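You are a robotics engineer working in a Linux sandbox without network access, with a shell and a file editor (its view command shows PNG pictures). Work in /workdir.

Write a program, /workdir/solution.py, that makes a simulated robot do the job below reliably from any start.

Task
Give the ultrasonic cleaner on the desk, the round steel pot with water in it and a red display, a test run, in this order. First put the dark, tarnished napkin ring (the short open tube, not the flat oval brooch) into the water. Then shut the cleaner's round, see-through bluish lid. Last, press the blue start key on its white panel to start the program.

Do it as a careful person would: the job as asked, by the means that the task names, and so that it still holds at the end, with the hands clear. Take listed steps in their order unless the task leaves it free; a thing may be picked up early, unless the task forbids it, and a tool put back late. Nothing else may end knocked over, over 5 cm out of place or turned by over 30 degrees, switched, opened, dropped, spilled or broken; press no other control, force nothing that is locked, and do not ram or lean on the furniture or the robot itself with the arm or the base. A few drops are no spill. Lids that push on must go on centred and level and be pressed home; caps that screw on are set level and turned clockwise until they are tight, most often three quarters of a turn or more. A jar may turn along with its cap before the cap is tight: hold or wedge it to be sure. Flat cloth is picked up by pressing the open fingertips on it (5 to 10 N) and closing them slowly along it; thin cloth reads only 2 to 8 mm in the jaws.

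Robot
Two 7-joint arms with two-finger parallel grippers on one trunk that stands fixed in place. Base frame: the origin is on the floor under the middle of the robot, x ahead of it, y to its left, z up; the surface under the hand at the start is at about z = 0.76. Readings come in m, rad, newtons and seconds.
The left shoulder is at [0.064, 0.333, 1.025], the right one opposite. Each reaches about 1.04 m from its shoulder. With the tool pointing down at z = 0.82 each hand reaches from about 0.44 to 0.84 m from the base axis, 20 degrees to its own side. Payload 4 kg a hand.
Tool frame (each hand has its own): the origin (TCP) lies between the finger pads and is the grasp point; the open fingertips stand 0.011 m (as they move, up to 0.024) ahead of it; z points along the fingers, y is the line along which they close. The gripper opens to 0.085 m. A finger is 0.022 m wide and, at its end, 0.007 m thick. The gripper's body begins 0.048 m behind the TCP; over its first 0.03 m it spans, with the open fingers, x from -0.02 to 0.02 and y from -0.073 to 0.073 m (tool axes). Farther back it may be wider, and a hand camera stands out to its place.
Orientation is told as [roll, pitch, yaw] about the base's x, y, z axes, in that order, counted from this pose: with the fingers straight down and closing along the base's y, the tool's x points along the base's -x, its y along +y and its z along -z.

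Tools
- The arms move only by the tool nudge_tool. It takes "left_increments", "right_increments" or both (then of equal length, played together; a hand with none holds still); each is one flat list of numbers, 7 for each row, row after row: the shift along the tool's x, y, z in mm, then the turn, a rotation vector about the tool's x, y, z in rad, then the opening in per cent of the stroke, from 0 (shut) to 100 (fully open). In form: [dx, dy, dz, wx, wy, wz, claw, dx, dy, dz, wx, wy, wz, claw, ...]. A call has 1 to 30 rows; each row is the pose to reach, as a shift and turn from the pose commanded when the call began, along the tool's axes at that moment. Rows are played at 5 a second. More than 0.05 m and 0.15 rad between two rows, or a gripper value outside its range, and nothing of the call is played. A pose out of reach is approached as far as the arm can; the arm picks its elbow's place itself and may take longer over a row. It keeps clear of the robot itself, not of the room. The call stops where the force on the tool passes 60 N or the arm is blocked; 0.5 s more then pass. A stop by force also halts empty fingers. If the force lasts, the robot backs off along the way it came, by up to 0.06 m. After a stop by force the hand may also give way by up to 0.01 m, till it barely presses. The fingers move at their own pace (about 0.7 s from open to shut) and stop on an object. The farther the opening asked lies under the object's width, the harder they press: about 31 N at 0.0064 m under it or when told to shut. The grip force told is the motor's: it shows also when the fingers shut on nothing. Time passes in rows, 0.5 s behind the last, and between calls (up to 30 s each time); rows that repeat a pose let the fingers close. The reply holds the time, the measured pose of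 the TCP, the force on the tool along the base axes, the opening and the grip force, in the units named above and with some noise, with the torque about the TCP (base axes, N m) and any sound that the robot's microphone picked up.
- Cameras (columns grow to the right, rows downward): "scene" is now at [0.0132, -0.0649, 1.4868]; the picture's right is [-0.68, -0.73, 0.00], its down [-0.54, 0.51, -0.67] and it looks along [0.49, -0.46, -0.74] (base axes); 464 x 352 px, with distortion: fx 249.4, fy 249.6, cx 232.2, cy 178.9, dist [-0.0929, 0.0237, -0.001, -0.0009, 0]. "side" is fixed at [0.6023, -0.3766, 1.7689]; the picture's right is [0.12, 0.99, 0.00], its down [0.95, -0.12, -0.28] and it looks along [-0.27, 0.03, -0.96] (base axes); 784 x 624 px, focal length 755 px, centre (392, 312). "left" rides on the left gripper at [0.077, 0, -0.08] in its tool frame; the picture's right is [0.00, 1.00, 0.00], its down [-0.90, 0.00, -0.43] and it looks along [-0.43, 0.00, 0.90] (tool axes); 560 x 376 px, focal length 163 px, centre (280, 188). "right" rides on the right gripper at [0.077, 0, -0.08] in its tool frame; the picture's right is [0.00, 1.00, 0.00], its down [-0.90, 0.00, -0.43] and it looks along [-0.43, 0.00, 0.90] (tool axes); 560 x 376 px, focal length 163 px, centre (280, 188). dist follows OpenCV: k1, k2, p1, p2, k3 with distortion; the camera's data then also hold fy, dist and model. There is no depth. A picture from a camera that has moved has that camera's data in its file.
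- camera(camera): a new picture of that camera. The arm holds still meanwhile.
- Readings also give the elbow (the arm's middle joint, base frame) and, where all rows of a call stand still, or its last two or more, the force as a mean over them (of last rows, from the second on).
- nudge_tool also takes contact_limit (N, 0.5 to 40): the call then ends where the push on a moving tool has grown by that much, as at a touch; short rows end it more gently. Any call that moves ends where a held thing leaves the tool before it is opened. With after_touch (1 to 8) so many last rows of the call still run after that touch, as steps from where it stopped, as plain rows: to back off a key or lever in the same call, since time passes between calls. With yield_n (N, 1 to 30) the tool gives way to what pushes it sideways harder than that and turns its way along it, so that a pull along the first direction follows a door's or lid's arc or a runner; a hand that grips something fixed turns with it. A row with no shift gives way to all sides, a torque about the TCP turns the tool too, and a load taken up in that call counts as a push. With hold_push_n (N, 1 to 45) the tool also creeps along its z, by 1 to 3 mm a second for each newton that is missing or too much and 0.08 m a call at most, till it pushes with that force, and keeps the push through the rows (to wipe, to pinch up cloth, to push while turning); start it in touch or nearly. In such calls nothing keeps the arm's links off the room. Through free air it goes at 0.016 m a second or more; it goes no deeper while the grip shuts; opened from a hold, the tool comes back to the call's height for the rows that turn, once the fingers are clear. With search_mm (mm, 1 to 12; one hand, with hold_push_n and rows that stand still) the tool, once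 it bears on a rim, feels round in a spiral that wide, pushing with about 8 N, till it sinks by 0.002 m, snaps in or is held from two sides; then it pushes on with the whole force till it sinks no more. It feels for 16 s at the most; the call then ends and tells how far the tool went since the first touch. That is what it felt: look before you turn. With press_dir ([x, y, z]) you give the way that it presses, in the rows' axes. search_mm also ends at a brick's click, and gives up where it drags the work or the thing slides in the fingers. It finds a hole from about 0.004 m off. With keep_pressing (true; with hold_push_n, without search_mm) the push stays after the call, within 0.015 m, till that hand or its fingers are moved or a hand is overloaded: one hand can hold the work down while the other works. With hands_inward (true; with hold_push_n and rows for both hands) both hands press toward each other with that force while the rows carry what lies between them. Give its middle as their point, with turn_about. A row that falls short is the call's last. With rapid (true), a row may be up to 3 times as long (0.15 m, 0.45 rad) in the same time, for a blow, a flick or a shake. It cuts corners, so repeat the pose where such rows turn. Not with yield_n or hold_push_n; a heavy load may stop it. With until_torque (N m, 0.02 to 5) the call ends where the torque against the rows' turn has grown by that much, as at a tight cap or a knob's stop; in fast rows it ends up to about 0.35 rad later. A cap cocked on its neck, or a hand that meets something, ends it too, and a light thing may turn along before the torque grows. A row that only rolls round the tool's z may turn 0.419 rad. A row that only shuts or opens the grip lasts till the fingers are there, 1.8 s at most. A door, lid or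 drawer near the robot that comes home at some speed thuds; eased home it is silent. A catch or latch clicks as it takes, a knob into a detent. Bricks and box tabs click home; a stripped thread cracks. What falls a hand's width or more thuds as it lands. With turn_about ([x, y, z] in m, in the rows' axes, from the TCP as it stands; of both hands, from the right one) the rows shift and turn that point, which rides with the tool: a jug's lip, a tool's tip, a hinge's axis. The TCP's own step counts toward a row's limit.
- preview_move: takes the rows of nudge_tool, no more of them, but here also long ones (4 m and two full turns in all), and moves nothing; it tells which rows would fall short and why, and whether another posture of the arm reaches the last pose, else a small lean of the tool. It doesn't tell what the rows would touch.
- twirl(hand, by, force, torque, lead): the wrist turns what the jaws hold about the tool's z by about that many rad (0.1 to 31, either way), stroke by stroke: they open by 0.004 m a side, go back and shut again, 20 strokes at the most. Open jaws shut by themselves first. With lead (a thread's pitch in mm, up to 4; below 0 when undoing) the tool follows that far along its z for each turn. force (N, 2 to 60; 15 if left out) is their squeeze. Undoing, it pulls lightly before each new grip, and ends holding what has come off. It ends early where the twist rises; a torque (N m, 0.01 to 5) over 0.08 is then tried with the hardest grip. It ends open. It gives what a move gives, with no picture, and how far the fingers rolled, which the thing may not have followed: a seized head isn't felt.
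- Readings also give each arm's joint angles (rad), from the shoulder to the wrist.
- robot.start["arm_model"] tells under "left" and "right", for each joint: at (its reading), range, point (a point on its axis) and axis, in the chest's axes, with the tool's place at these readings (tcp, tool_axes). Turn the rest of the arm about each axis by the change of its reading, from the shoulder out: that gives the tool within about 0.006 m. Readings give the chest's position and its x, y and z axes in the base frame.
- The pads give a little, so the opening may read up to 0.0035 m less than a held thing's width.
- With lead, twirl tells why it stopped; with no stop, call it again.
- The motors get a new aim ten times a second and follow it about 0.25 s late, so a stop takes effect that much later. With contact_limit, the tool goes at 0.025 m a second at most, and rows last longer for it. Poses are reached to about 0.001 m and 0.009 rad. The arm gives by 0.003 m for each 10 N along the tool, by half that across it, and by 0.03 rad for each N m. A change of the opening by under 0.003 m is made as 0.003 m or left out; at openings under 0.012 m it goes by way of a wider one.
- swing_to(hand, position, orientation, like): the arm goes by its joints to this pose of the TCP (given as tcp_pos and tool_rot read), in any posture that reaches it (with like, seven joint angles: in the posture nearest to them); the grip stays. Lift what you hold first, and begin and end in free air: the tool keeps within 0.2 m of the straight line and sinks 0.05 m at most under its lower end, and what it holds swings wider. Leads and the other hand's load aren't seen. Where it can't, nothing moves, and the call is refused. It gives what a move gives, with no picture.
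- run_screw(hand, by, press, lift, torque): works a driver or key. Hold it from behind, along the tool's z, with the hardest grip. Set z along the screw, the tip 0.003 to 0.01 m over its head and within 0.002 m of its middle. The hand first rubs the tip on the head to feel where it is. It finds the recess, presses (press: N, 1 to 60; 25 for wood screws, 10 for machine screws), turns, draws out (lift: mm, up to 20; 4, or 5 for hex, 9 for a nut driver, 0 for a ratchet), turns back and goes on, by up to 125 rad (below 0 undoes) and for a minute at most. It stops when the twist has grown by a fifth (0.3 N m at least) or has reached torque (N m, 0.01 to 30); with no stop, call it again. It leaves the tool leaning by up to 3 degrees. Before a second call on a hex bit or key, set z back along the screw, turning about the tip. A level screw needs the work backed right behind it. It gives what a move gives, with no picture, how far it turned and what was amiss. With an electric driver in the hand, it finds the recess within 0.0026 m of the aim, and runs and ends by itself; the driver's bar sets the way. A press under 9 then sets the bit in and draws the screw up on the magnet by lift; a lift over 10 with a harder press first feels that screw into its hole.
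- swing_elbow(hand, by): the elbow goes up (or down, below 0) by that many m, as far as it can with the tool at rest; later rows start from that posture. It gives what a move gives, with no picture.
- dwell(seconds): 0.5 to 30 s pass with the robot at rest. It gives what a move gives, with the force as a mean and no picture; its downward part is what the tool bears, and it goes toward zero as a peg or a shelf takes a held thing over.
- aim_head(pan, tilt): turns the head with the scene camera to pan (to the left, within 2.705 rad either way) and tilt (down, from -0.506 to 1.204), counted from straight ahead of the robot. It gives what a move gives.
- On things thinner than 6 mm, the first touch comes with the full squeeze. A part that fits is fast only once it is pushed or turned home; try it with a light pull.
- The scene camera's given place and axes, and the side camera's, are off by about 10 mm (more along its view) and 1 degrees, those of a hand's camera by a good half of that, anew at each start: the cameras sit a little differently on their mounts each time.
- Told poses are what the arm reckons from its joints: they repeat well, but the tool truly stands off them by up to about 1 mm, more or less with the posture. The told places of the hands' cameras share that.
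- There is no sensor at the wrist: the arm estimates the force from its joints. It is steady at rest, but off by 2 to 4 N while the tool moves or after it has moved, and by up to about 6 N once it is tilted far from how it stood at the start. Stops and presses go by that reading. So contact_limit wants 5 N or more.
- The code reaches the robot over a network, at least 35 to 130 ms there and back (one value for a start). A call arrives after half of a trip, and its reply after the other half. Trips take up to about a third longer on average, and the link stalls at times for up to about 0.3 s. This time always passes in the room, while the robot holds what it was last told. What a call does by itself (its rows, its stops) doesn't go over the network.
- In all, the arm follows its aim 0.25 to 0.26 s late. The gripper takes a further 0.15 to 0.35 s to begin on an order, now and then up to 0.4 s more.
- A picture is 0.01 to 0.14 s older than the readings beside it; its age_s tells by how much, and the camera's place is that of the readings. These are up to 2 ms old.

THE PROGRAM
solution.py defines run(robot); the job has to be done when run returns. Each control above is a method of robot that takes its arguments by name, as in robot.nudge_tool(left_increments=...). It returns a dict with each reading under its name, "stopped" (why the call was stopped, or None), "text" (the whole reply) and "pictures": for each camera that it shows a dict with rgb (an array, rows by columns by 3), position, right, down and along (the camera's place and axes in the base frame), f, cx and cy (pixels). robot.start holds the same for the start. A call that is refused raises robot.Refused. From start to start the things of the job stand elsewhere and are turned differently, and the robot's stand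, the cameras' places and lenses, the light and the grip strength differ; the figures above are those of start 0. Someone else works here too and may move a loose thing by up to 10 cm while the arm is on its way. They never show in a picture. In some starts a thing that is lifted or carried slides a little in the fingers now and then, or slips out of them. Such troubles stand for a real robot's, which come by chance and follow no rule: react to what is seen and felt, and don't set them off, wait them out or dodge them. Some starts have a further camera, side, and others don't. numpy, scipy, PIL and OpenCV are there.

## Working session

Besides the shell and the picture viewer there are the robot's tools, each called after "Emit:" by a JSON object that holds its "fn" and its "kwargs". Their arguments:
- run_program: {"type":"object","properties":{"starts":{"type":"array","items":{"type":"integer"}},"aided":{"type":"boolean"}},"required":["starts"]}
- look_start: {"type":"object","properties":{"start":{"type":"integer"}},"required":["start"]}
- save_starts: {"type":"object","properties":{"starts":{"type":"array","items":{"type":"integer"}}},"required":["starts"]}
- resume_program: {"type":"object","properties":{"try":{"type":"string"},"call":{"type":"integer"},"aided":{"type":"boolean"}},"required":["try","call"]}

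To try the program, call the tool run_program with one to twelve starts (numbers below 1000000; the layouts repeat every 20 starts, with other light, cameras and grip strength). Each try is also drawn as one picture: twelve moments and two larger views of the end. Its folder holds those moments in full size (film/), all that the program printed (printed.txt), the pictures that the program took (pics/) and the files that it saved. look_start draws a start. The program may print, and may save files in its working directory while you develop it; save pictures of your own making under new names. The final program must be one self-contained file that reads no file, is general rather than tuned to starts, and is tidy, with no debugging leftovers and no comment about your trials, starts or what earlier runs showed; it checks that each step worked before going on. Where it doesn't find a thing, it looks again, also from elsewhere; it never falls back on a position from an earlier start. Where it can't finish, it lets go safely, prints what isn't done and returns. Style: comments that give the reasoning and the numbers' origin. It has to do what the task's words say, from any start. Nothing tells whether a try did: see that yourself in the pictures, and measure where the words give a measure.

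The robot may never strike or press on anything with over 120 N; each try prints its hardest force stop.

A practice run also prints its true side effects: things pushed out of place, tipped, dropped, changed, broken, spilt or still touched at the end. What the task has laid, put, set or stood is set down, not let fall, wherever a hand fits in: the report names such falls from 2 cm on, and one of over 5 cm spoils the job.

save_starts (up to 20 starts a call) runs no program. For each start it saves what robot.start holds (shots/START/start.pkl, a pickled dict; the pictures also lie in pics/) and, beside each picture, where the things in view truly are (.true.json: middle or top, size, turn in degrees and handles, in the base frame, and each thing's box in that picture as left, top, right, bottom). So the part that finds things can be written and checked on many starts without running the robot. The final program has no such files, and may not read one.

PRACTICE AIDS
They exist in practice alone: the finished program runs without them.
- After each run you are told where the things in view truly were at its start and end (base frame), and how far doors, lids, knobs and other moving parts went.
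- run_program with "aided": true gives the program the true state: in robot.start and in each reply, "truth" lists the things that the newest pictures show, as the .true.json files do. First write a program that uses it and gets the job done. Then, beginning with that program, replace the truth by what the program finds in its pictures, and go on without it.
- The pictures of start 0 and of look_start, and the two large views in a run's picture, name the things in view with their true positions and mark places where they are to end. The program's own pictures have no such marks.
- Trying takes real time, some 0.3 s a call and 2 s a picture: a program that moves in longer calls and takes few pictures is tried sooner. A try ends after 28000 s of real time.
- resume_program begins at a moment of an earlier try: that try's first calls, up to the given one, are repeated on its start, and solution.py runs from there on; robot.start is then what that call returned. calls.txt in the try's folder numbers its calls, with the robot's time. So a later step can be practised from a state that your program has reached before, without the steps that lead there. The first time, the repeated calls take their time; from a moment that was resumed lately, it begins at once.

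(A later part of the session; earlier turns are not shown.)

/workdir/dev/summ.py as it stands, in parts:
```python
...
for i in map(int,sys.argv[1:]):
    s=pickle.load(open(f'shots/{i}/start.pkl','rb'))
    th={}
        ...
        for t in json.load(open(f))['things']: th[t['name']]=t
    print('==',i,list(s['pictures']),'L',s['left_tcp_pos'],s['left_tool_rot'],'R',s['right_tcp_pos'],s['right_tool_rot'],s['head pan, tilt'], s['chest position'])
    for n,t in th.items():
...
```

View /workdir/dev/m1.png

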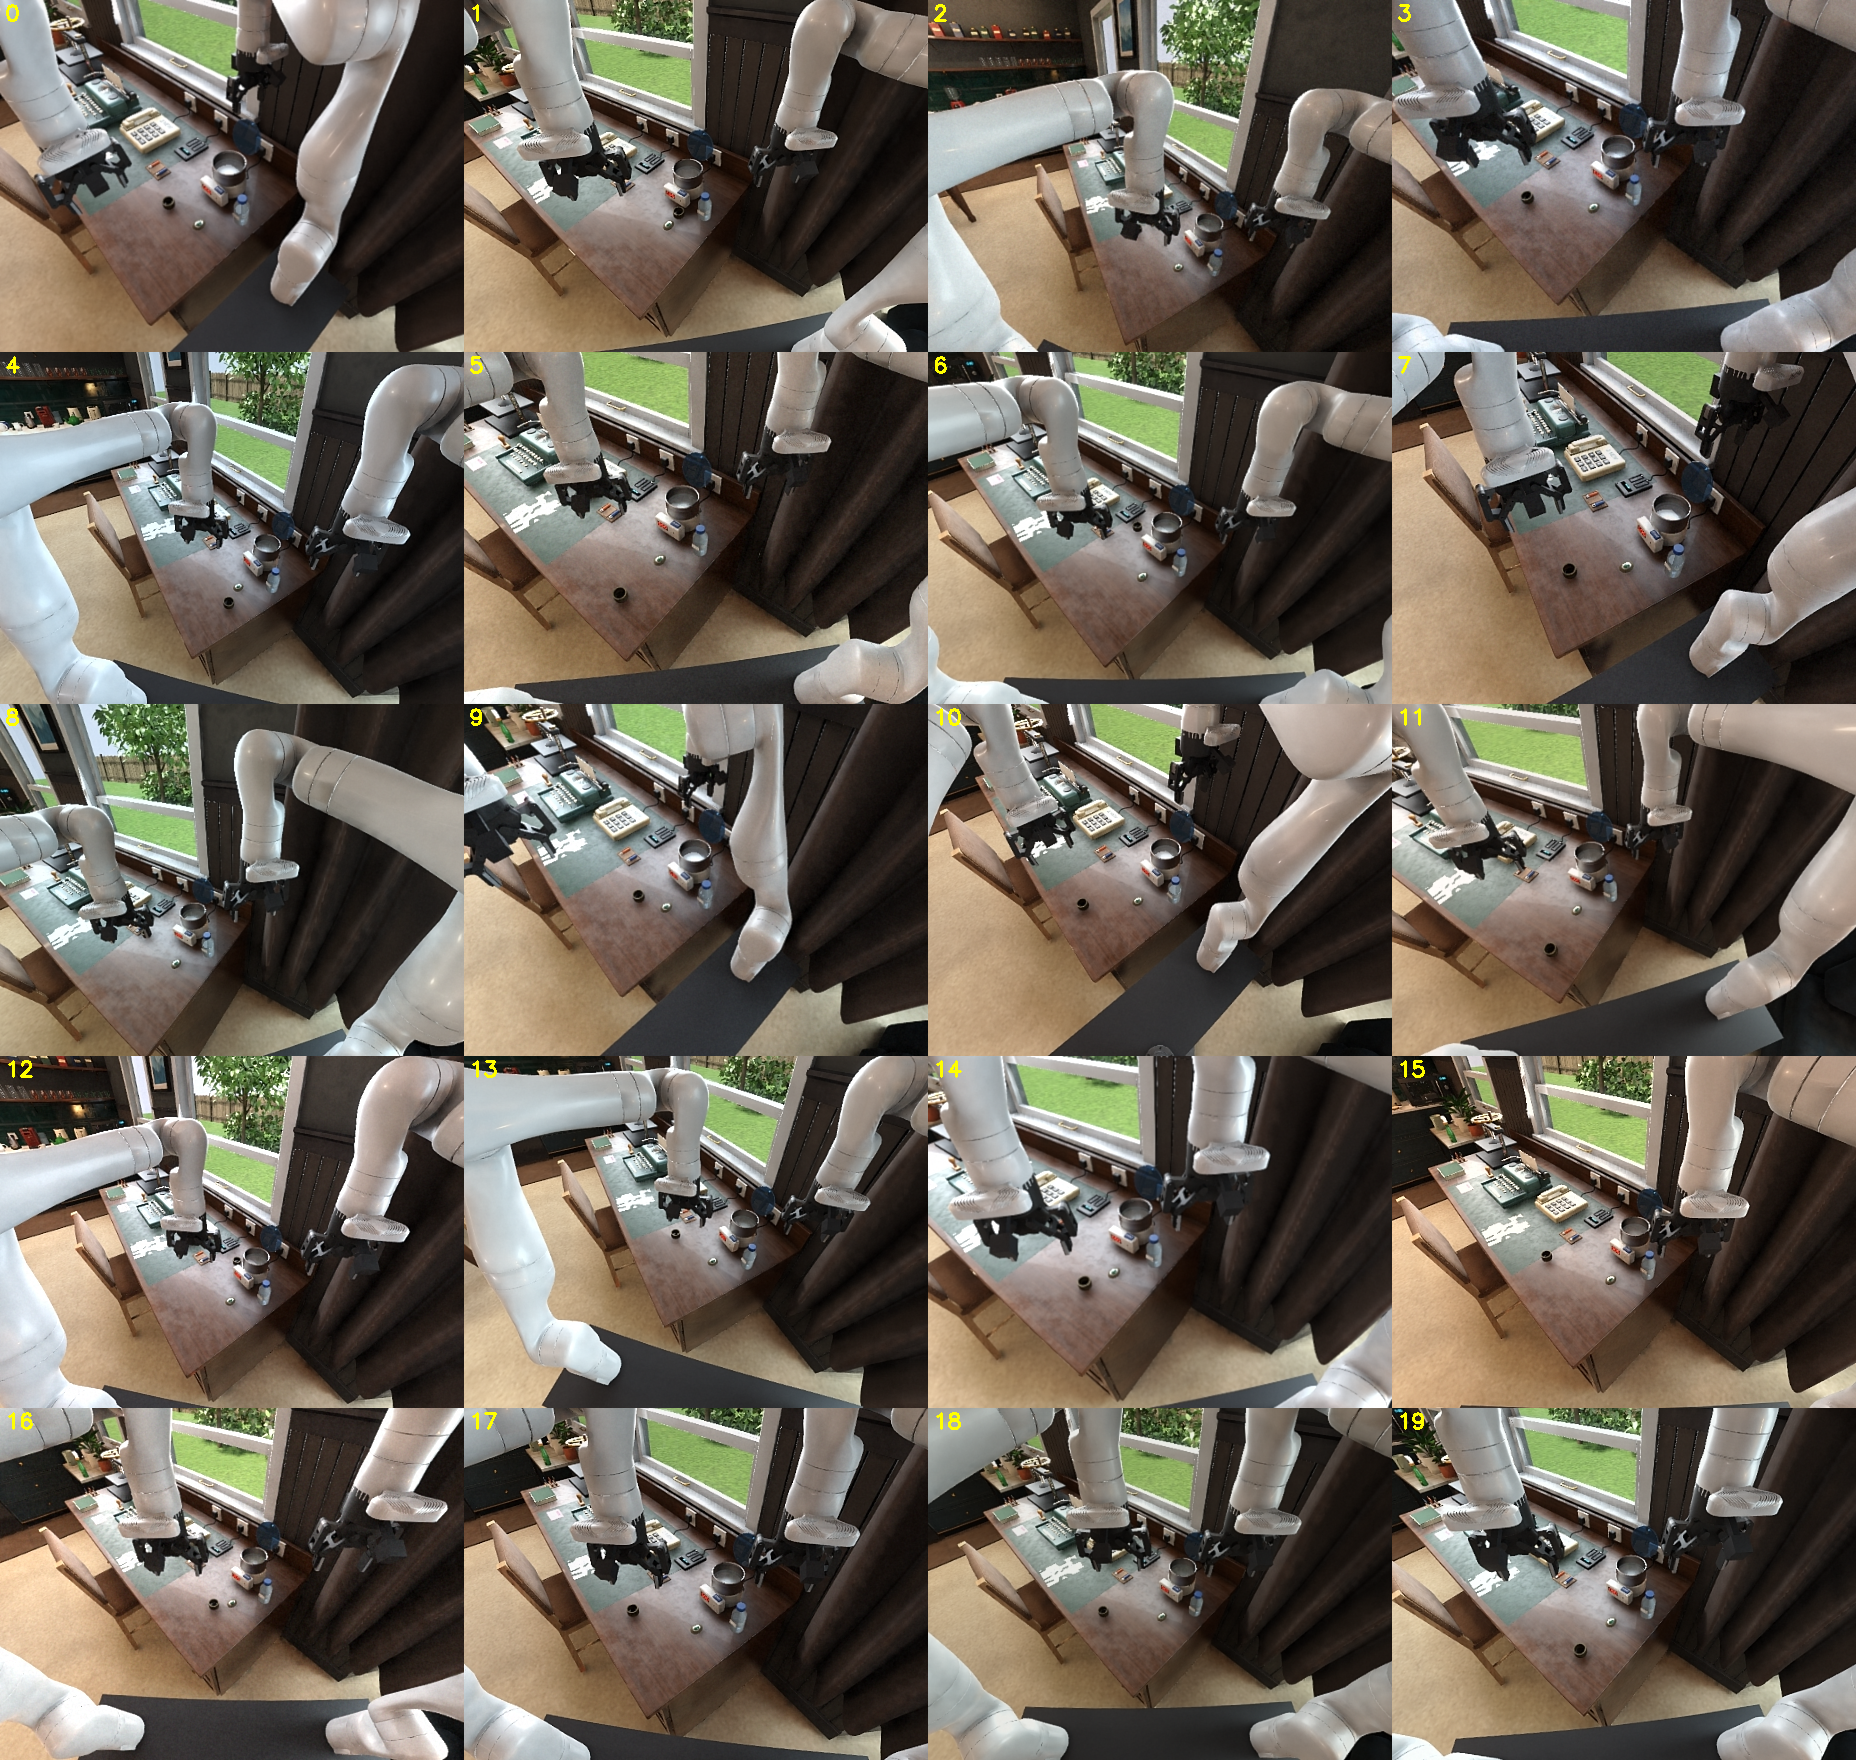

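View /workdir/dev/m2.png

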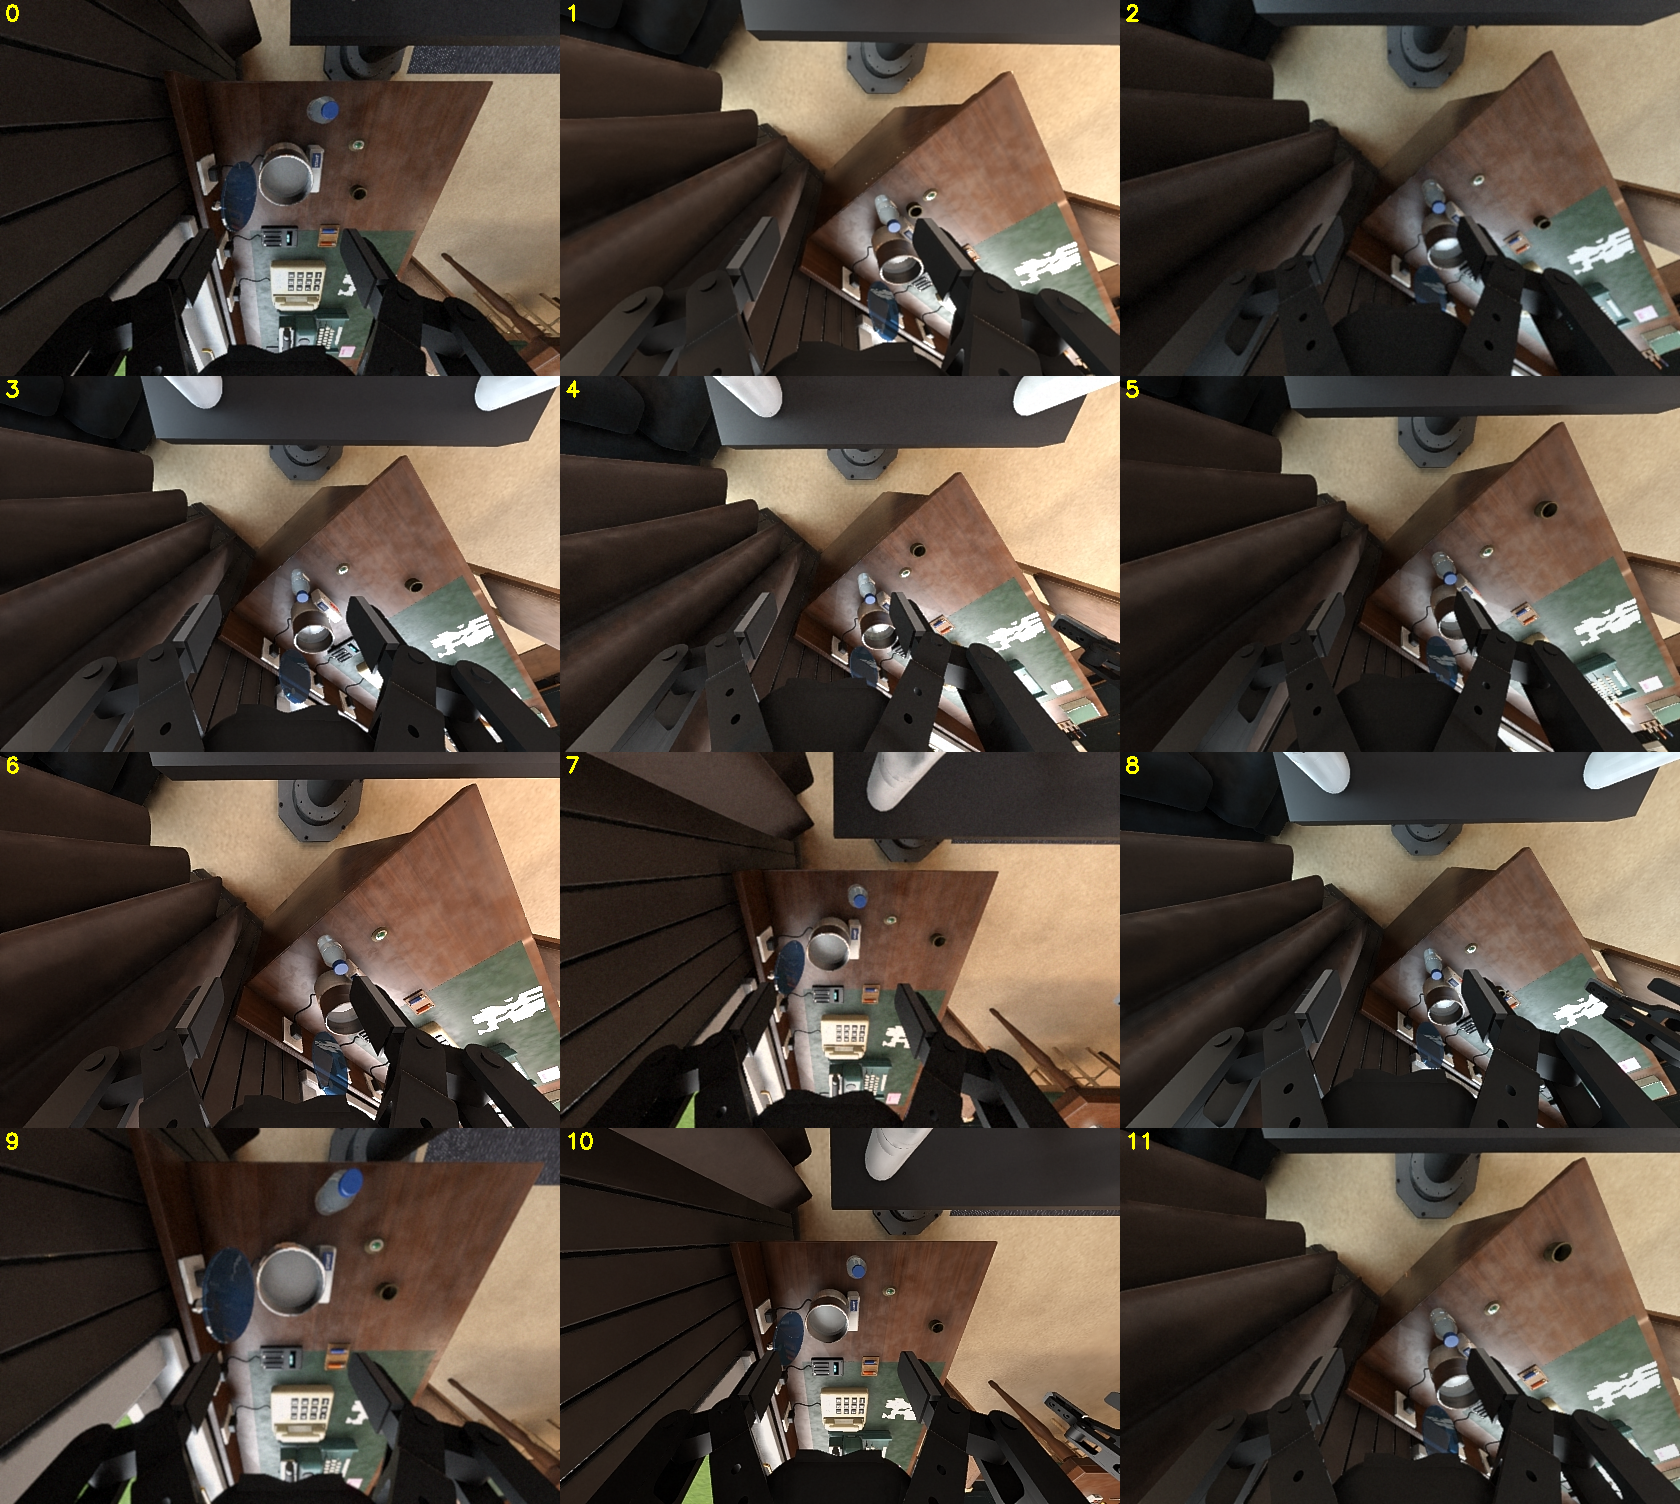

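```bash
cd /workdir; python3 - <<'E'
import pickle, numpy as np, cv2, json
from scipy.spatial.transform import Rotation as Rot
R0=np.diag([-1,1,-1.])
ims=[]
for i in range(20):
    s=pickle.load(open(f'shots/{i}/start.pkl','rb'))
    o=[]
    for h in('left','right'):
        p=s['pictures'][h]; R=Rot.from_euler('xyz',s[h+'_tool_rot']).as_matrix()@R0
        o+=[h,np.round(R.T@(p['position']-s[h+'_tcp_pos']),4),np.round(R.T@p['along'],3),p['f'],p['rgb'].shape[:2], p.get('dist')]
    p=s['pictures']['side']
    print(i,*o,'side',p['position'],p['f'],p['rgb'].shape[:2], 'scene',s['pictures']['scene']['f'],s['pictures']['scene']['rgb'].shape[:2])
    X=None
    for t in json.load(open(f'shots/{i}/pics/000_side.true.json'))['things']:
        if t['name']=='ultrasonic bath': X=np.array(t['top'])
    if X is None: ims.append(np.zeros((300,300,3),np.uint8)); continue
    d=X+[0,0,.04]-p['position']; u=p['cx']+p['f']*d@p['right']/(d@p['along']); v=p['cy']+p['f']*d@p['down']/(d@p['along'])
    sc=p['f']/(d@p['along'])*0.34/300
    M=np.array([[sc,0,u-150*sc],[0,sc,v-150*sc]])
    im=cv2.warpAffine(p['rgb'][...,::-1].copy(),M,(300,300),flags=cv2.INTER_CUBIC|cv2.WARP_INVERSE_MAP)
    cv2.putText(im,str(i),(5,20),0,0.7,(0,255,255),2); ims.append(im)
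cv2.imwrite('dev/m3.png',np.vstack([np.hstack(ims[k:k+5]) for k in range(0,20,5)]))
E
```

```text
0 left [ 0.0772  0.0005 -0.0791] [-0.431 -0.     0.903] 163.3 (376, 560) None right [ 0.078   0.0006 -0.0803] [-0.431 -0.     0.903] 163.3 (376, 560) None side [ 0.6023 -0.3766  1.7689] 755.2 (624, 784) scene 249.4 (352, 464)
1 left [ 0.0769  0.0004 -0.0792] [-0.43   0.     0.903] 163.3 (376, 560) None right [ 0.0778  0.0004 -0.0805] [-0.43   0.001  0.903] 163.3 (376, 560) None side [ 0.8807 -0.0976  2.1197] 857.2 (624, 784) scene 225.1 (352, 464)
2 left [ 0.0773  0.0005 -0.0788] [-0.43  -0.     0.903] 163.3 (376, 560) None right [ 0.078   0.0006 -0.0805] [-0.429 -0.     0.903] 163.3 (376, 560) None side [0.8429 0.1881 1.7616] 703.6 (624, 784) scene 195.5 (352, 464)
3 left [ 0.0771  0.0008 -0.0792] [-0.431 -0.     0.902] 163.3 (376, 560) None right [ 0.0777  0.0001 -0.0806] [-0.431  0.002  0.902] 163.3 (376, 560) None side [ 0.7989 -0.0068  1.7804] 668.3 (624, 784) scene 245.1 (352, 464)
4 left [ 0.077   0.0005 -0.079 ] [-0.429  0.     0.903] 163.3 (376, 560) None right [ 0.0778  0.0006 -0.0807] [-0.429 -0.     0.903] 163.3 (376, 560) None side [0.2253 0.0476 1.7964] 558.2 (624, 784) scene 202.3 (352, 464)
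5 left [ 0.0772  0.0004 -0.079 ] [-0.429  0.001  0.903] 163.3 (376, 560) None right [ 0.0778  0.0007 -0.0803] [-0.429  0.     0.903] 163.3 (376, 560) None side [0.3047 0.016  1.8616] 573.6 (624, 784) scene 248.5 (352, 464)
6 left [ 0.0771  0.0006 -0.079 ] [-0.43  -0.001  0.903] 163.3 (376, 560) None right [ 0.0778  0.0005 -0.0806] [-0.43  -0.001  0.903] 163.3 (376, 560) None side [ 0.6535 -0.0067  1.7908] 726.2 (624, 784) scene 220.9 (352, 464)
7 left [ 0.0775  0.0004 -0.0787] [-0.432  0.     0.902] 163.3 (376, 560) None right [ 0.0775  0.0004 -0.0805] [-0.43   0.     0.903] 163.3 (376, 560) None side [ 0.4072 -0.1145  1.8334] 693.0 (624, 784) scene 266.3 (352, 464)
8 left [ 0.077   0.0004 -0.0791] [-0.431 -0.     0.902] 163.3 (376, 560) None right [ 0.0775  0.0007 -0.0804] [-0.43  -0.     0.903] 163.3 (376, 560) None side [0.6371 0.3244 1.7401] 727.8 (624, 784) scene 195.7 (352, 464)
9 left [ 0.077   0.0008 -0.0788] [-0.43  -0.001  0.903] 163.3 (376, 560) None right [ 0.0777  0.0007 -0.0805] [-0.43  -0.002  0.903] 163.3 (376, 560) None side [ 0.3717 -0.1418  1.8019] 849.5 (624, 784) scene 227.2 (352, 464)
10 left [ 0.0774  0.0004 -0.0788] [-0.43   0.001  0.903] 163.3 (376, 560) None right [ 0.0777  0.0003 -0.0806] [-0.43   0.     0.903] 163.3 (376, 560) None side [0.5642 0.0549 2.1419] 857.2 (624, 784) scene 213.4 (352, 464)
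11 left [ 0.0769  0.0004 -0.079 ] [-0.43  -0.001  0.903] 163.3 (376, 560) None right [ 0.0781  0.0004 -0.0806] [-0.43  -0.001  0.903] 163.3 (376, 560) None side [ 0.298  -0.031   1.8557] 633.1 (624, 784) scene 220.3 (352, 464)
12 left [ 0.0769  0.0009 -0.0792] [-0.432  0.     0.902] 163.3 (376, 560) None right [ 0.0778  0.0003 -0.0803] [-0.433  0.     0.902] 163.3 (376, 560) None side [ 0.8433 -0.0171  1.7553] 662.3 (624, 784) scene 196.0 (352, 464)
13 left [ 0.0771  0.0004 -0.0792] [-0.431 -0.001  0.902] 163.3 (376, 560) None right [ 0.0778  0.0006 -0.0805] [-0.43  -0.002  0.903] 163.3 (376, 560) None side [ 0.377  -0.1518  1.7512] 857.2 (624, 784) scene 201.6 (352, 464)
14 left [ 0.0768  0.0007 -0.079 ] [-0.431  0.001  0.902] 163.3 (376, 560) None right [ 0.0775  0.0005 -0.0804] [-0.431 -0.001  0.902] 163.3 (376, 560) None side [0.5034 0.1291 1.8323] 782.2 (624, 784) scene 260.8 (352, 464)
15 left [ 0.0771  0.0005 -0.0789] [-0.431  0.001  0.902] 163.3 (376, 560) None right [ 0.0779  0.0004 -0.0806] [-0.43   0.002  0.903] 163.3 (376, 560) None side [0.6438 0.1331 1.9284] 446.8 (624, 784) scene 227.1 (352, 464)
16 left [ 0.0771  0.0006 -0.0788] [-0.432  0.     0.902] 163.3 (376, 560) None right [ 0.0778  0.0003 -0.0801] [-0.432  0.002  0.902] 163.3 (376, 560) None side [ 0.4663 -0.234   1.8292] 778.9 (624, 784) scene 196.1 (352, 464)
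17 left [ 0.0771  0.0006 -0.0788] [-0.431 -0.     0.902] 163.3 (376, 560) None right [ 0.0777  0.0006 -0.0804] [-0.431 -0.     0.902] 163.3 (376, 560) None side [ 0.8015 -0.0753  1.7743] 691.3 (624, 784) scene 240.3 (352, 464)
18 left [ 0.0767  0.0003 -0.079 ] [-0.429 -0.002  0.903] 163.3 (376, 560) None right [ 0.0778  0.0002 -0.0805] [-0.43  -0.001  0.903] 163.3 (376, 560) None side [ 0.5457 -0.0678  1.8471] 727.1 (624, 784) scene 199.7 (352, 464)
19 left [ 0.0768  0.0003 -0.0791] [-0.43   0.     0.903] 163.3 (376, 560) None right [ 0.0778  0.0006 -0.0806] [-0.43  -0.     0.903] 163.3 (376, 560) None side [0.414  0.0101 1.8673] 518.5 (624, 784) scene 219.1 (352, 464)
```

View /workdir/dev/m3.png

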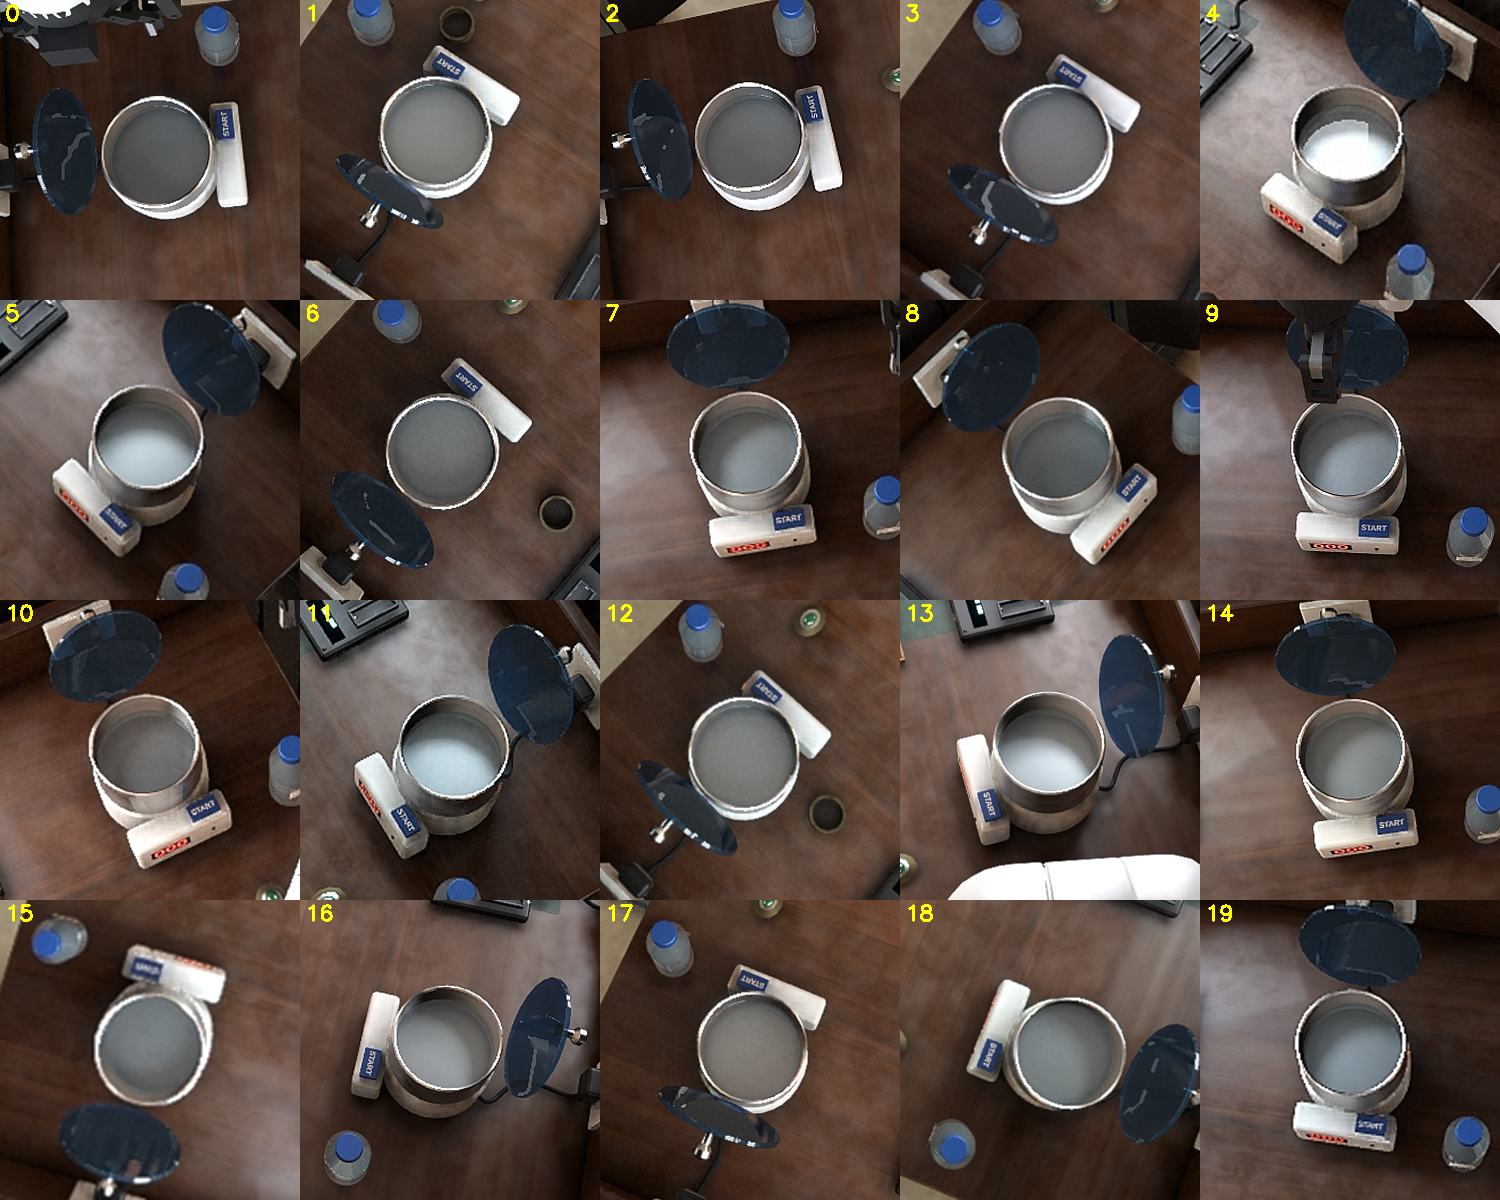

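```bash
cd /workdir; cat > dev/kin.py <<'E'
import numpy as np
from scipy.spatial.transform import Rotation as Rot
DOWN = np.diag([-1.0, 1.0, -1.0])
UP = np.array([0,0,1.0])
def rotv(v): return Rot.from_rotvec(v).as_matrix()
class Kin:
    def __init__(s, start, hand):
        m=start['arm_model'][hand]; c=np.array(start['chest position']); A=np.array(start['chest axes']).T
        s.at=np.array(m['at']); s.range=np.array(m['range']); s.pt=np.array(m['point'])@A.T+c
        s.ax=np.array(m['axis'])@A.T; s.ax/=np.linalg.norm(s.ax,axis=1)[:,None]
        s.tcp=A@m['tcp']+c; s.R=A@np.array(m['tool_axes']).T
    def fk(s,q):
        R=np.eye(3); t=np.zeros(3); P=[];Ax=[]
        for i in range(7):
            P.append(R@s.pt[i]+t); Ax.append(R@s.ax[i])
            Ri=rotv(s.ax[i]*(q[i]-s.at[i])); t=t+R@(s.pt[i]-Ri@s.pt[i]); R=R@Ri
        return R@s.tcp+t,R@s.R,np.array(P),np.array(Ax)
    def ik(s,p,R,q,n=100):
        q=np.array(q,float)
        for k in range(n):
            p1,R1,P,Ax=s.fk(q)
            e=np.r_[p-p1,0.3*Rot.from_matrix(R@R1.T).as_rotvec()]
            if np.linalg.norm(e)<2e-4: break
            J=np.vstack([np.cross(Ax,p1-P).T,0.3*Ax.T])
            dq=J.T@np.linalg.solve(J@J.T+1e-3*np.eye(6),e)
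            q=np.clip(q+dq*min(1,0.3/abs(dq).max()),s.range[:,0],s.range[:,1])
        return q,np.linalg.norm(e)
E
python3 - <<'E'
import sys; sys.path.insert(0,'dev')
from kin import *
import pickle
np.set_printoptions(precision=3,suppress=True)
for i in range(20):
    s=pickle.load(open(f'shots/{i}/start.pkl','rb'))
    print(i,s['left_joint angles'],s['right_joint angles'])
s=pickle.load(open(f'shots/15/start.pkl','rb'))
for h in('left','right'):
    k=Kin(s,h); p,R,P,Ax=k.fk(k.at); print(p,s[h+'_tcp_pos'],P, np.linalg.norm(P[3]-P[1]),np.linalg.norm(P[5]-P[3]),np.linalg.norm(p-P[5]))
    print(k.fk(np.zeros(7))[:2])
E
```

```text
0 [0.892, 0.473, -0.012, 0.909, 0.005, 1.759, 2.241] [0.089, 0.138, 0.642, 1.412, -0.082, 1.62, -2.597]
1 [0.483, 0.105, -0.126, 1.323, 0.014, 1.716, 2.534] [2.117, -0.463, 1.314, 1.571, 0.449, 1.684, 2.363]
2 [0.209, 0.089, -0.408, 1.412, 0.035, 1.648, 2.529] [0.101, 0.281, -0.489, 1.258, 0.129, 1.634, 2.576]
3 [0.668, 0.009, 0.162, 1.339, -0.002, 1.794, 2.635] [0.199, 0.079, -0.401, 1.401, 0.03, 1.669, 2.545]
4 [-0.096, 0.244, -0.651, 1.358, 0.147, 1.59, 2.606] [0.553, 0.066, -0.009, 1.318, 0.0, 1.756, 2.58]
5 [-0.042, 0.316, -0.693, 1.386, 0.199, 1.51, 2.505] [-0.424, 0.213, -0.942, 1.388, 0.173, 1.627, 2.644]
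6 [-0.037, 0.232, -0.55, 1.461, 0.12, 1.482, 2.632] [-0.653, 0.407, -1.408, 1.529, 0.4, 1.545, 2.388]
7 [1.019, 0.475, 0.236, 0.93, -0.108, 1.747, 2.313] [-0.688, -0.063, -0.239, 1.414, -0.016, 1.789, -2.697]
8 [-0.079, 0.29, -0.688, 1.417, 0.183, 1.501, 2.539] [0.522, 0.052, -0.024, 1.309, 0.002, 1.782, 2.597]
9 [0.909, 0.436, 0.209, 0.702, -0.098, 2.009, 2.381] [0.243, 0.356, 0.937, 1.377, -0.284, 1.546, -2.471]
10 [0.799, 0.7, -0.047, 0.581, 0.031, 1.861, 2.314] [-0.639, -0.052, -0.222, 1.405, -0.012, 1.787, -2.728]
11 [-0.152, 0.253, -0.726, 1.353, 0.168, 1.597, 2.587] [0.094, 0.178, -0.323, 1.501, 0.056, 1.471, 2.723]
12 [-0.035, 0.251, -0.599, 1.318, 0.141, 1.614, 2.599] [0.538, 0.068, -0.012, 1.239, 0.0, 1.836, 2.592]
13 [-0.251, 0.346, -0.96, 1.419, 0.283, 1.52, 2.445] [0.063, 0.286, -0.543, 1.283, 0.147, 1.611, 2.559]
14 [0.175, 0.094, -0.452, 1.414, 0.042, 1.644, 2.52] [0.559, 0.073, -0.009, 1.33, 0.002, 1.738, 2.573]
15 [-0.562, 0.082, 0.239, 1.604, -0.019, 1.457, -2.339] [0.599, 0.127, -0.024, 1.33, 0.003, 1.682, 2.52]
16 [0.55, 0.084, -0.037, 1.393, 0.003, 1.663, 2.557] [1.772, -0.152, 1.1, 1.361, 0.14, 1.847, 2.503]
17 [0.241, 0.049, -0.319, 1.429, 0.016, 1.667, 2.581] [0.55, 0.112, -0.054, 1.302, 0.007, 1.73, 2.534]
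18 [0.689, 0.209, 0.021, 1.129, -0.005, 1.803, 2.473] [0.532, 0.052, -0.01, 1.3, 0.0, 1.784, 2.601]
19 [0.579, 0.11, -0.017, 1.262, 0.002, 1.77, 2.545] [0.564, -0.005, 0.072, 1.342, 0.0, 1.805, 2.649]
[0.31  0.574 1.099] [0.3098, 0.5741, 1.0989] [[0.06  0.33  0.896]
 [0.057 0.335 1.025]
 [0.068 0.349 1.235]
 [0.088 0.354 1.444]
 [0.236 0.499 1.42 ]
 [0.309 0.574 1.408]
 [0.309 0.574 1.241]] 0.4207674535892718 0.31443503303544285 0.30950016155084625
(array([0.06 , 0.329, 2.07 ]), array([[-1.,  0.,  0.],
       [-0., -1., -0.],
       [ 0., -0.,  1.]]))
[ 0.357 -0.117  1.168] [0.3576, -0.1166, 1.1679] [[ 0.06  -0.33   0.896]
 [ 0.063 -0.334  1.025]
 [ 0.089 -0.325  1.234]
 [ 0.107 -0.304  1.442]
 [ 0.272 -0.178  1.466]
 [ 0.357 -0.117  1.478]
 [ 0.357 -0.117  1.31 ]] 0.4207406445781059 0.3143881995240915 0.30950014539576565
(array([ 0.06 , -0.329,  2.069]), array([[-1.,  0.,  0.],
       [-0., -1., -0.],
       [ 0., -0.,  1.]]))
```

```bash
cd /workdir; cat > dev/lib.py <<'E'
import numpy as np, cv2, pickle
from scipy.spatial.transform import Rotation as Rot
np.set_printoptions(precision=4,suppress=True,linewidth=200)
def unit(a): return np.array([np.cos(a),np.sin(a),0.0])
def tool(cam,lean=0.0,toward=0.0):
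    return rotv(lean*unit(toward-np.pi/2))@rotv(cam*UP)@np.diag([1.,-1,-1])
class Arm:
    def __init__(s,robot,hand):
        s.r=robot; s.h=hand; s.k=Kin(robot.start,hand) if 'arm_model' in robot.start else None; s.take(robot.start); s.claw=min(100,s.width/0.085*100)
        s.sh=np.array([0.06,0.33 if hand=='left' else -0.33,1.025])
    def take(s,r):
        h=s.h; s.last=r; s.p=np.array(r[h+'_tcp_pos']); s.R=Rot.from_euler('xyz',r[h+'_tool_rot']).as_matrix()@DOWN
        s.q=np.array(r[h+'_joint angles']); s.F=np.array(r[h+'_ft_force']); s.width=r[h+'_gripper_width']; return r
    def out(s,p): return np.arctan2(*(p-s.sh)[1::-1])
    def rows(s,poses,**kw):
        rows=[]
        for p,R in poses:
            rows+=[*(s.R.T@(p-s.p)*1000),*Rot.from_matrix(s.R.T@R).as_rotvec(),s.claw]
        return s.take(s.r.nudge_tool(**{s.h+'_increments':[float(x) for x in rows]},**kw))
    def go(s,p,R=None,step=0.03,claw=None,**kw):
        R=s.R if R is None else R
        if claw is not None: s.claw=claw
        w=Rot.from_matrix(s.R.T@R).as_rotvec()
        n=int(min(30,max(1,np.ceil(np.linalg.norm(p-s.p)/step),np.ceil(np.linalg.norm(w)/0.12))))
        return s.rows([(s.p+(p-s.p)*t,s.R@rotv(w*t)) for t in np.arange(1,n+1)/n],**kw)
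    def swing(s,p,R):
        az=s.out(p); sg=-1 if s.h=='left' else 1
        best=None
        for q7 in(-1.5,0,1.5):
            q,e=s.k.ik(p,R,[sg*az,0.4,0,1.2,0,1.5,q7])
            if best is None or e<best[1]-1e-3: best=q,e
        return s.take(s.r.swing_to(hand=s.h,position=[float(x) for x in p],orientation=[float(x) for x in Rot.from_matrix(R@DOWN).as_euler('xyz')],like=[float(x) for x in best[0]]))
    def show(s,tag):
        r=s.last; print(tag,'t',r['time_s'],'p',s.p,'z',s.R[:,2],'F',s.F,'w',s.width,'q',s.q,'stop',r['stopped'],list(r.get('pictures',{})),[l for l in r['text'].split('\n') if not l.startswith(('left_','right_','chest','head','time'))])
def truth(r): return {t['name']:t for t in r['truth']}
E
cat > dev/e1.py <<'E'
def run(robot):
    T=truth(robot.start); print(list(T))
    c=np.array(T['ultrasonic bath']['top']); fa=np.radians(T['ultrasonic bath']['yaw']-90); f=unit(fa); s=np.cross(UP,f)
    L=Arm(robot,'left'); R=Arm(robot,'right')
    p=np.array([0.35,0.40,1.15]); L.swing(p,tool(L.out(p)-2.0)); L.show('park')
    A=R; shots=[]
    def shot():
        r=A.take(robot.camera(camera=A.h)); shots.append(dict(p=A.p,R=A.R,pic=r['pictures'][A.h],truth=r.get('truth'))); A.show('shot')
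    p=c+f*0.1; p[2]=1.05
    A.swing(p,tool(0.0,0.3,0.0)); A.show('swing'); shot()
    for cam,lean,tw,off,z in [(0,.44,0,0.03*f,0.98),(0.8,.3,0.8,0.03*f,0.98),(1.57,.0,0,0.03*f,0.97),(1.57,0,0,0.12*f,0.90),(1.57,.5,-1.57,0.14*f,0.90),(0.3,.0,0,0.14*f,1.0),(-1.0,0.2,-1.0,0.12*f,1.0)]:
        p=c+off; p[2]=z
        A.go(p,tool(cam,lean,tw)); A.show('go'); shot()
    pickle.dump(shots,open('shots.pkl','wb'))
E
cat dev/kin.py dev/lib.py dev/e1.py > solution.py
```

```text
(no output)
```

Emit:
{"fn": "run_program", "kwargs": {"starts": [0], "aided": true}}

```text
start 0: the program crashed; ended at 13 s after 3 calls; force stops 0; side effects: none; picture: runs/002_start0/film.png
truly, at the start (base frame, m): napkin ring middle [0.543, -0.248, 0.773], turned -71.0 degrees; ultrasonic bath top [0.46, -0.474, 0.825], turned -180.0 degrees; ultrasonic cleaner lid middle [0.46, -0.559, 0.954], turned to 105.0 degrees (shut 0.0, open 105.0); ultrasonic cleaner start key middle [0.428, -0.396, 0.823], slid to -0.0 (shut 0.0, open 0.003); silver cleaner cap middle [0.315, -0.394, 0.881], turned -180.0 degrees; silver cleaner bottle middle [0.315, -0.394, 0.823], turned -180.0 degrees; ultrasonic cleaner middle [0.46, -0.457, 0.823], turned -180.0 degrees; ultrasonic cleaner plug middle [0.46, -0.662, 0.827], turned -180.0 degrees; ultrasonic cleaner cord middle [0.454, -0.598, 0.769]; brooch middle [0.4, -0.274, 0.767], turned 90.0 degrees
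truly, at the end (base frame, m): napkin ring middle [0.543, -0.248, 0.773], turned -71.0 degrees; ultrasonic bath top [0.46, -0.474, 0.825], turned -180.0 degrees; ultrasonic cleaner lid middle [0.46, -0.559, 0.954], turned to 105.0 degrees (shut 0.0, open 105.0); ultrasonic cleaner start key middle [0.428, -0.396, 0.823], slid to -0.0 (shut 0.0, open 0.003); silver cleaner cap middle [0.315, -0.394, 0.881], turned -180.0 degrees; ultrasonic cleaner middle [0.46, -0.457, 0.823], turned -180.0 degrees; silver cleaner bottle middle [0.315, -0.394, 0.823], turned -180.0 degrees; brooch middle [0.4, -0.274, 0.767], turned 90.0 degrees; ultrasonic cleaner plug middle [0.46, -0.662, 0.827], turned -180.0 degrees; ultrasonic cleaner cord middle [0.454, -0.598, 0.769]; rechargeable cell middle [0.693, -0.314, 0.77], turned -180.0 degrees; cell tray middle [0.72, -0.314, 0.764], turned -180.0 degrees; cell charger middle [0.72, -0.489, 0.774], turned -180.0 degrees; rechargeable cell middle [0.751, -0.314, 0.77], turned -180.0 degrees; cell charger plug middle [0.72, -0.662, 0.827], turned -180.0 degrees
truly, parts that move: ultrasonic cleaner lid turns from 0 (shut) to 105 (open) degrees: 105 at the start, 105 to 105 on the way, 105 at the end; ultrasonic cleaner start key slides from 0 (shut) to 3 (open) mm: -0 at the start, -0 to -0 on the way, -0 at the end
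['napkin ring', 'ultrasonic bath', 'ultrasonic cleaner lid', 'ultrasonic cleaner start key', 'silver cleaner cap', 'silver cleaner bottle', 'ultrasonic cleaner', 'ultrasonic cleaner plug', 'ultrasonic cleaner cord', 'brooch']
park t 4.2 p [0.3499 0.4    1.1497] z [-0.0006 -0.0029 -1.    ] F [ 0.9 -0.1  0.2] w 0.0852 q [-0.255 -0.037 -0.009  1.564 -0.003  1.616  2.005] stop None [] []
swing t 13.1 p [ 0.4597 -0.3741  1.0503] z [ 0.2936 -0.0019 -0.9559] F [-1.  -1.1  0. ] w 0.0852 q [-0.091  0.031  0.056  1.861 -0.052  0.955  0.169] stop None [] []
Traceback (most recent call last):
  File "solution.py", line 72, in run
    A.swing(p,tool(0.0,0.3,0.0)); A.show('swing'); shot()
                                                   ~~~~^^
  File "solution.py", line 70, in shot
    r=A.take(robot.camera(camera=A.h)); shots.append(dict(p=A.p,R=A.R,pic=r['pictures'][A.h],truth=r.get('truth'))); A.show('shot')
  File "solution.py", line 39, in take
    h=s.h; s.last=r; s.p=np.array(r[h+'_tcp_pos']); s.R=Rot.from_euler('xyz',r[h+'_tool_rot']).as_matrix()@DOWN
                                  ~^^^^^^^^^^^^^^
KeyError: 'right_tcp_pos'
```

Emit:
{"fn": "run_program", "kwargs": {"starts": [0], "aided": true}}

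```text
start 0: the program ran to its end; ended at 29 s after 17 calls; force stops 0; side effects: none; picture: runs/003_start0/film.png
truly, at the start (base frame, m): napkin ring middle [0.543, -0.248, 0.773], turned -71.0 degrees; ultrasonic bath top [0.46, -0.474, 0.825], turned -180.0 degrees; ultrasonic cleaner lid middle [0.46, -0.559, 0.954], turned to 105.0 degrees (shut 0.0, open 105.0); ultrasonic cleaner start key middle [0.428, -0.396, 0.823], slid to -0.0 (shut 0.0, open 0.003); silver cleaner cap middle [0.315, -0.394, 0.881], turned -180.0 degrees; silver cleaner bottle middle [0.315, -0.394, 0.823], turned -180.0 degrees; ultrasonic cleaner middle [0.46, -0.457, 0.823], turned -180.0 degrees; ultrasonic cleaner plug middle [0.46, -0.662, 0.827], turned -180.0 degrees; ultrasonic cleaner cord middle [0.454, -0.598, 0.769]; brooch middle [0.4, -0.274, 0.767], turned 90.0 degrees
truly, at the end (base frame, m): napkin ring middle [0.543, -0.248, 0.773], turned -71.0 degrees; ultrasonic bath top [0.46, -0.474, 0.825], turned -180.0 degrees; ultrasonic cleaner lid middle [0.46, -0.559, 0.954], turned to 105.0 degrees (shut 0.0, open 105.0); ultrasonic cleaner start key middle [0.428, -0.396, 0.823], slid to -0.0 (shut 0.0, open 0.003); silver cleaner cap middle [0.315, -0.394, 0.881], turned -180.0 degrees; ultrasonic cleaner middle [0.46, -0.457, 0.823], turned -180.0 degrees; silver cleaner bottle middle [0.315, -0.394, 0.823], turned -180.0 degrees; brooch middle [0.4, -0.274, 0.767], turned 90.0 degrees; rechargeable cell middle [0.693, -0.314, 0.77], turned -180.0 degrees; ultrasonic cleaner cord middle [0.454, -0.598, 0.769]; ultrasonic cleaner plug middle [0.46, -0.662, 0.827], turned -180.0 degrees; cell tray middle [0.72, -0.314, 0.764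], turned -180.0 degrees; rechargeable cell middle [0.751, -0.314, 0.77], turned -180.0 degrees; cell charger middle [0.72, -0.489, 0.774], turned -180.0 degrees; cell charger plug middle [0.72, -0.662, 0.827], turned -180.0 degrees; cell charger cord middle [0.726, -0.612, 0.769]
truly, parts that move: ultrasonic cleaner lid turns from 0 (shut) to 105 (open) degrees: 105 at the start, 105 to 105 on the way, 105 at the end; ultrasonic cleaner start key slides from 0 (shut) to 3 (open) mm: -0 at the start, -0 to -0 on the way, -0 at the end; desk right side top drawer slides from 0 (shut) to 449 (open) mm: 0 at the start, 0 to 0 on the way, 0 at the end
['napkin ring', 'ultrasonic bath', 'ultrasonic cleaner lid', 'ultrasonic cleaner start key', 'silver cleaner cap', 'silver cleaner bottle', 'ultrasonic cleaner', 'ultrasonic cleaner plug', 'ultrasonic cleaner cord', 'brooch']
park t 4.2 p [0.3496 0.3998 1.1498] z [-0.0041 -0.0002 -1.    ] F [ 1.2 -0.4  0.2] w 0.0852 q [-0.26  -0.035 -0.017  1.562 -0.002  1.62   2.007] stop None [] []
swing t 13.1 p [ 0.4604 -0.3741  1.0502] z [ 0.2955  0.0021 -0.9553] F [-0.7 -0.8 -0.3] w 0.0852 q [-0.089  0.031  0.061  1.862 -0.058  0.953  0.176] stop None [] []
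['stopped', 'text', 'taken', 'truth', 'pictures'] taken
go t 14.7 p [ 0.4587 -0.4442  0.9793] z [ 0.4277 -0.0013 -0.9039] F [-0.8  0.5 -0.2] w 0.0852 q [-0.267  0.082  0.154  2.119 -0.353  0.562  0.681] stop None [] ["right joints allow a turn about the tool's z of: [3.84, -2.443]"]
go t 16.8 p [ 0.4611 -0.4442  0.981 ] z [ 0.2071  0.2161 -0.9541] F [-0.8 -0.9 -1.8] w 0.0852 q [-0.431  0.26   0.082  1.827 -0.374  1.009  1.499] stop None [] ["right joints allow a turn about the tool's z of: [5.411, -3.142]"]
go t 19.0 p [ 0.4597 -0.4436  0.9703] z [-0.002 -0.004 -1.   ] F [-1.1 -1.8 -0.6] w 0.0852 q [-0.295  0.33  -0.023  1.716  0.014  1.098  1.84 ] stop None [] ["right joints allow a turn about the tool's z of: [6.109, -2.269]"]
go t 20.8 p [ 0.4601 -0.3539  0.8993] z [-0.004  0.    -1.   ] F [ 0.1 -1.6  0.3] w 0.0852 q [-0.112  0.4   -0.065  1.88   0.033  0.867  1.593] stop None [] ["right joints allow a turn about the tool's z of: [5.76, -2.618]"]
go t 22.5 p [ 0.4601 -0.3345  0.9006] z [ 0.0035 -0.4786 -0.8781] F [ 0.5 -1.4  0.4] w 0.0852 q [0.422 0.499 0.11  1.859 0.503 1.012 0.929] stop None [] ["right joints allow a turn about the tool's z of: [5.585, -2.443]"]
go t 25.9 p [ 0.46   -0.3332  0.9992] z [-0.0007 -0.0044 -1.    ] F [-0.5 -1.9 -1.2] w 0.0852 q [ 0.22   0.267  0.293  1.712 -0.077  1.176  0.393] stop None [] ["right joints allow a turn about the tool's z of: [4.538, -2.793]"]
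go t 28.9 p [ 0.4603 -0.3541  1.0005] z [ 0.1098 -0.1668 -0.9799] F [ 0.2 -0.6 -0.9] w 0.0852 q [ 0.482  0.204  0.497  1.826  0.082  1.026 -1.035] stop None [] ["right joints allow a turn about the tool's z of: [3.316, -4.189]"]
```

```bash
cd /workdir; python3 - <<'E'
import pickle,cv2,numpy as np
S=pickle.load(open('runs/003_start0/shots.pkl','rb'))
ims=[s['pic']['rgb'][...,::-1] for s in S]+[S[0]['pic']['rgb']*0]
cv2.imwrite('dev/m.png',np.vstack([np.hstack(ims[k:k+3]) for k in range(0,9,3)]))
E
cat runs/003_start0/calls.txt | cut -c1-150 | head -8; ls runs/003_start0/film
```

```text
1 4.2 s swing_to
2 13.1 s swing_to
3 13.2 s camera
4 14.7 s nudge_tool
5 14.8 s camera
6 16.8 s nudge_tool
7 17.0 s camera
8 19.0 s nudge_tool
00_0s.png
01_0s.png
02_13s.png
03_13s.png
04_13s.png
05_19s.png
06_19s.png
07_26s.png
08_26s.png
09_26s.png
10_29s.png
11_29s.png
```

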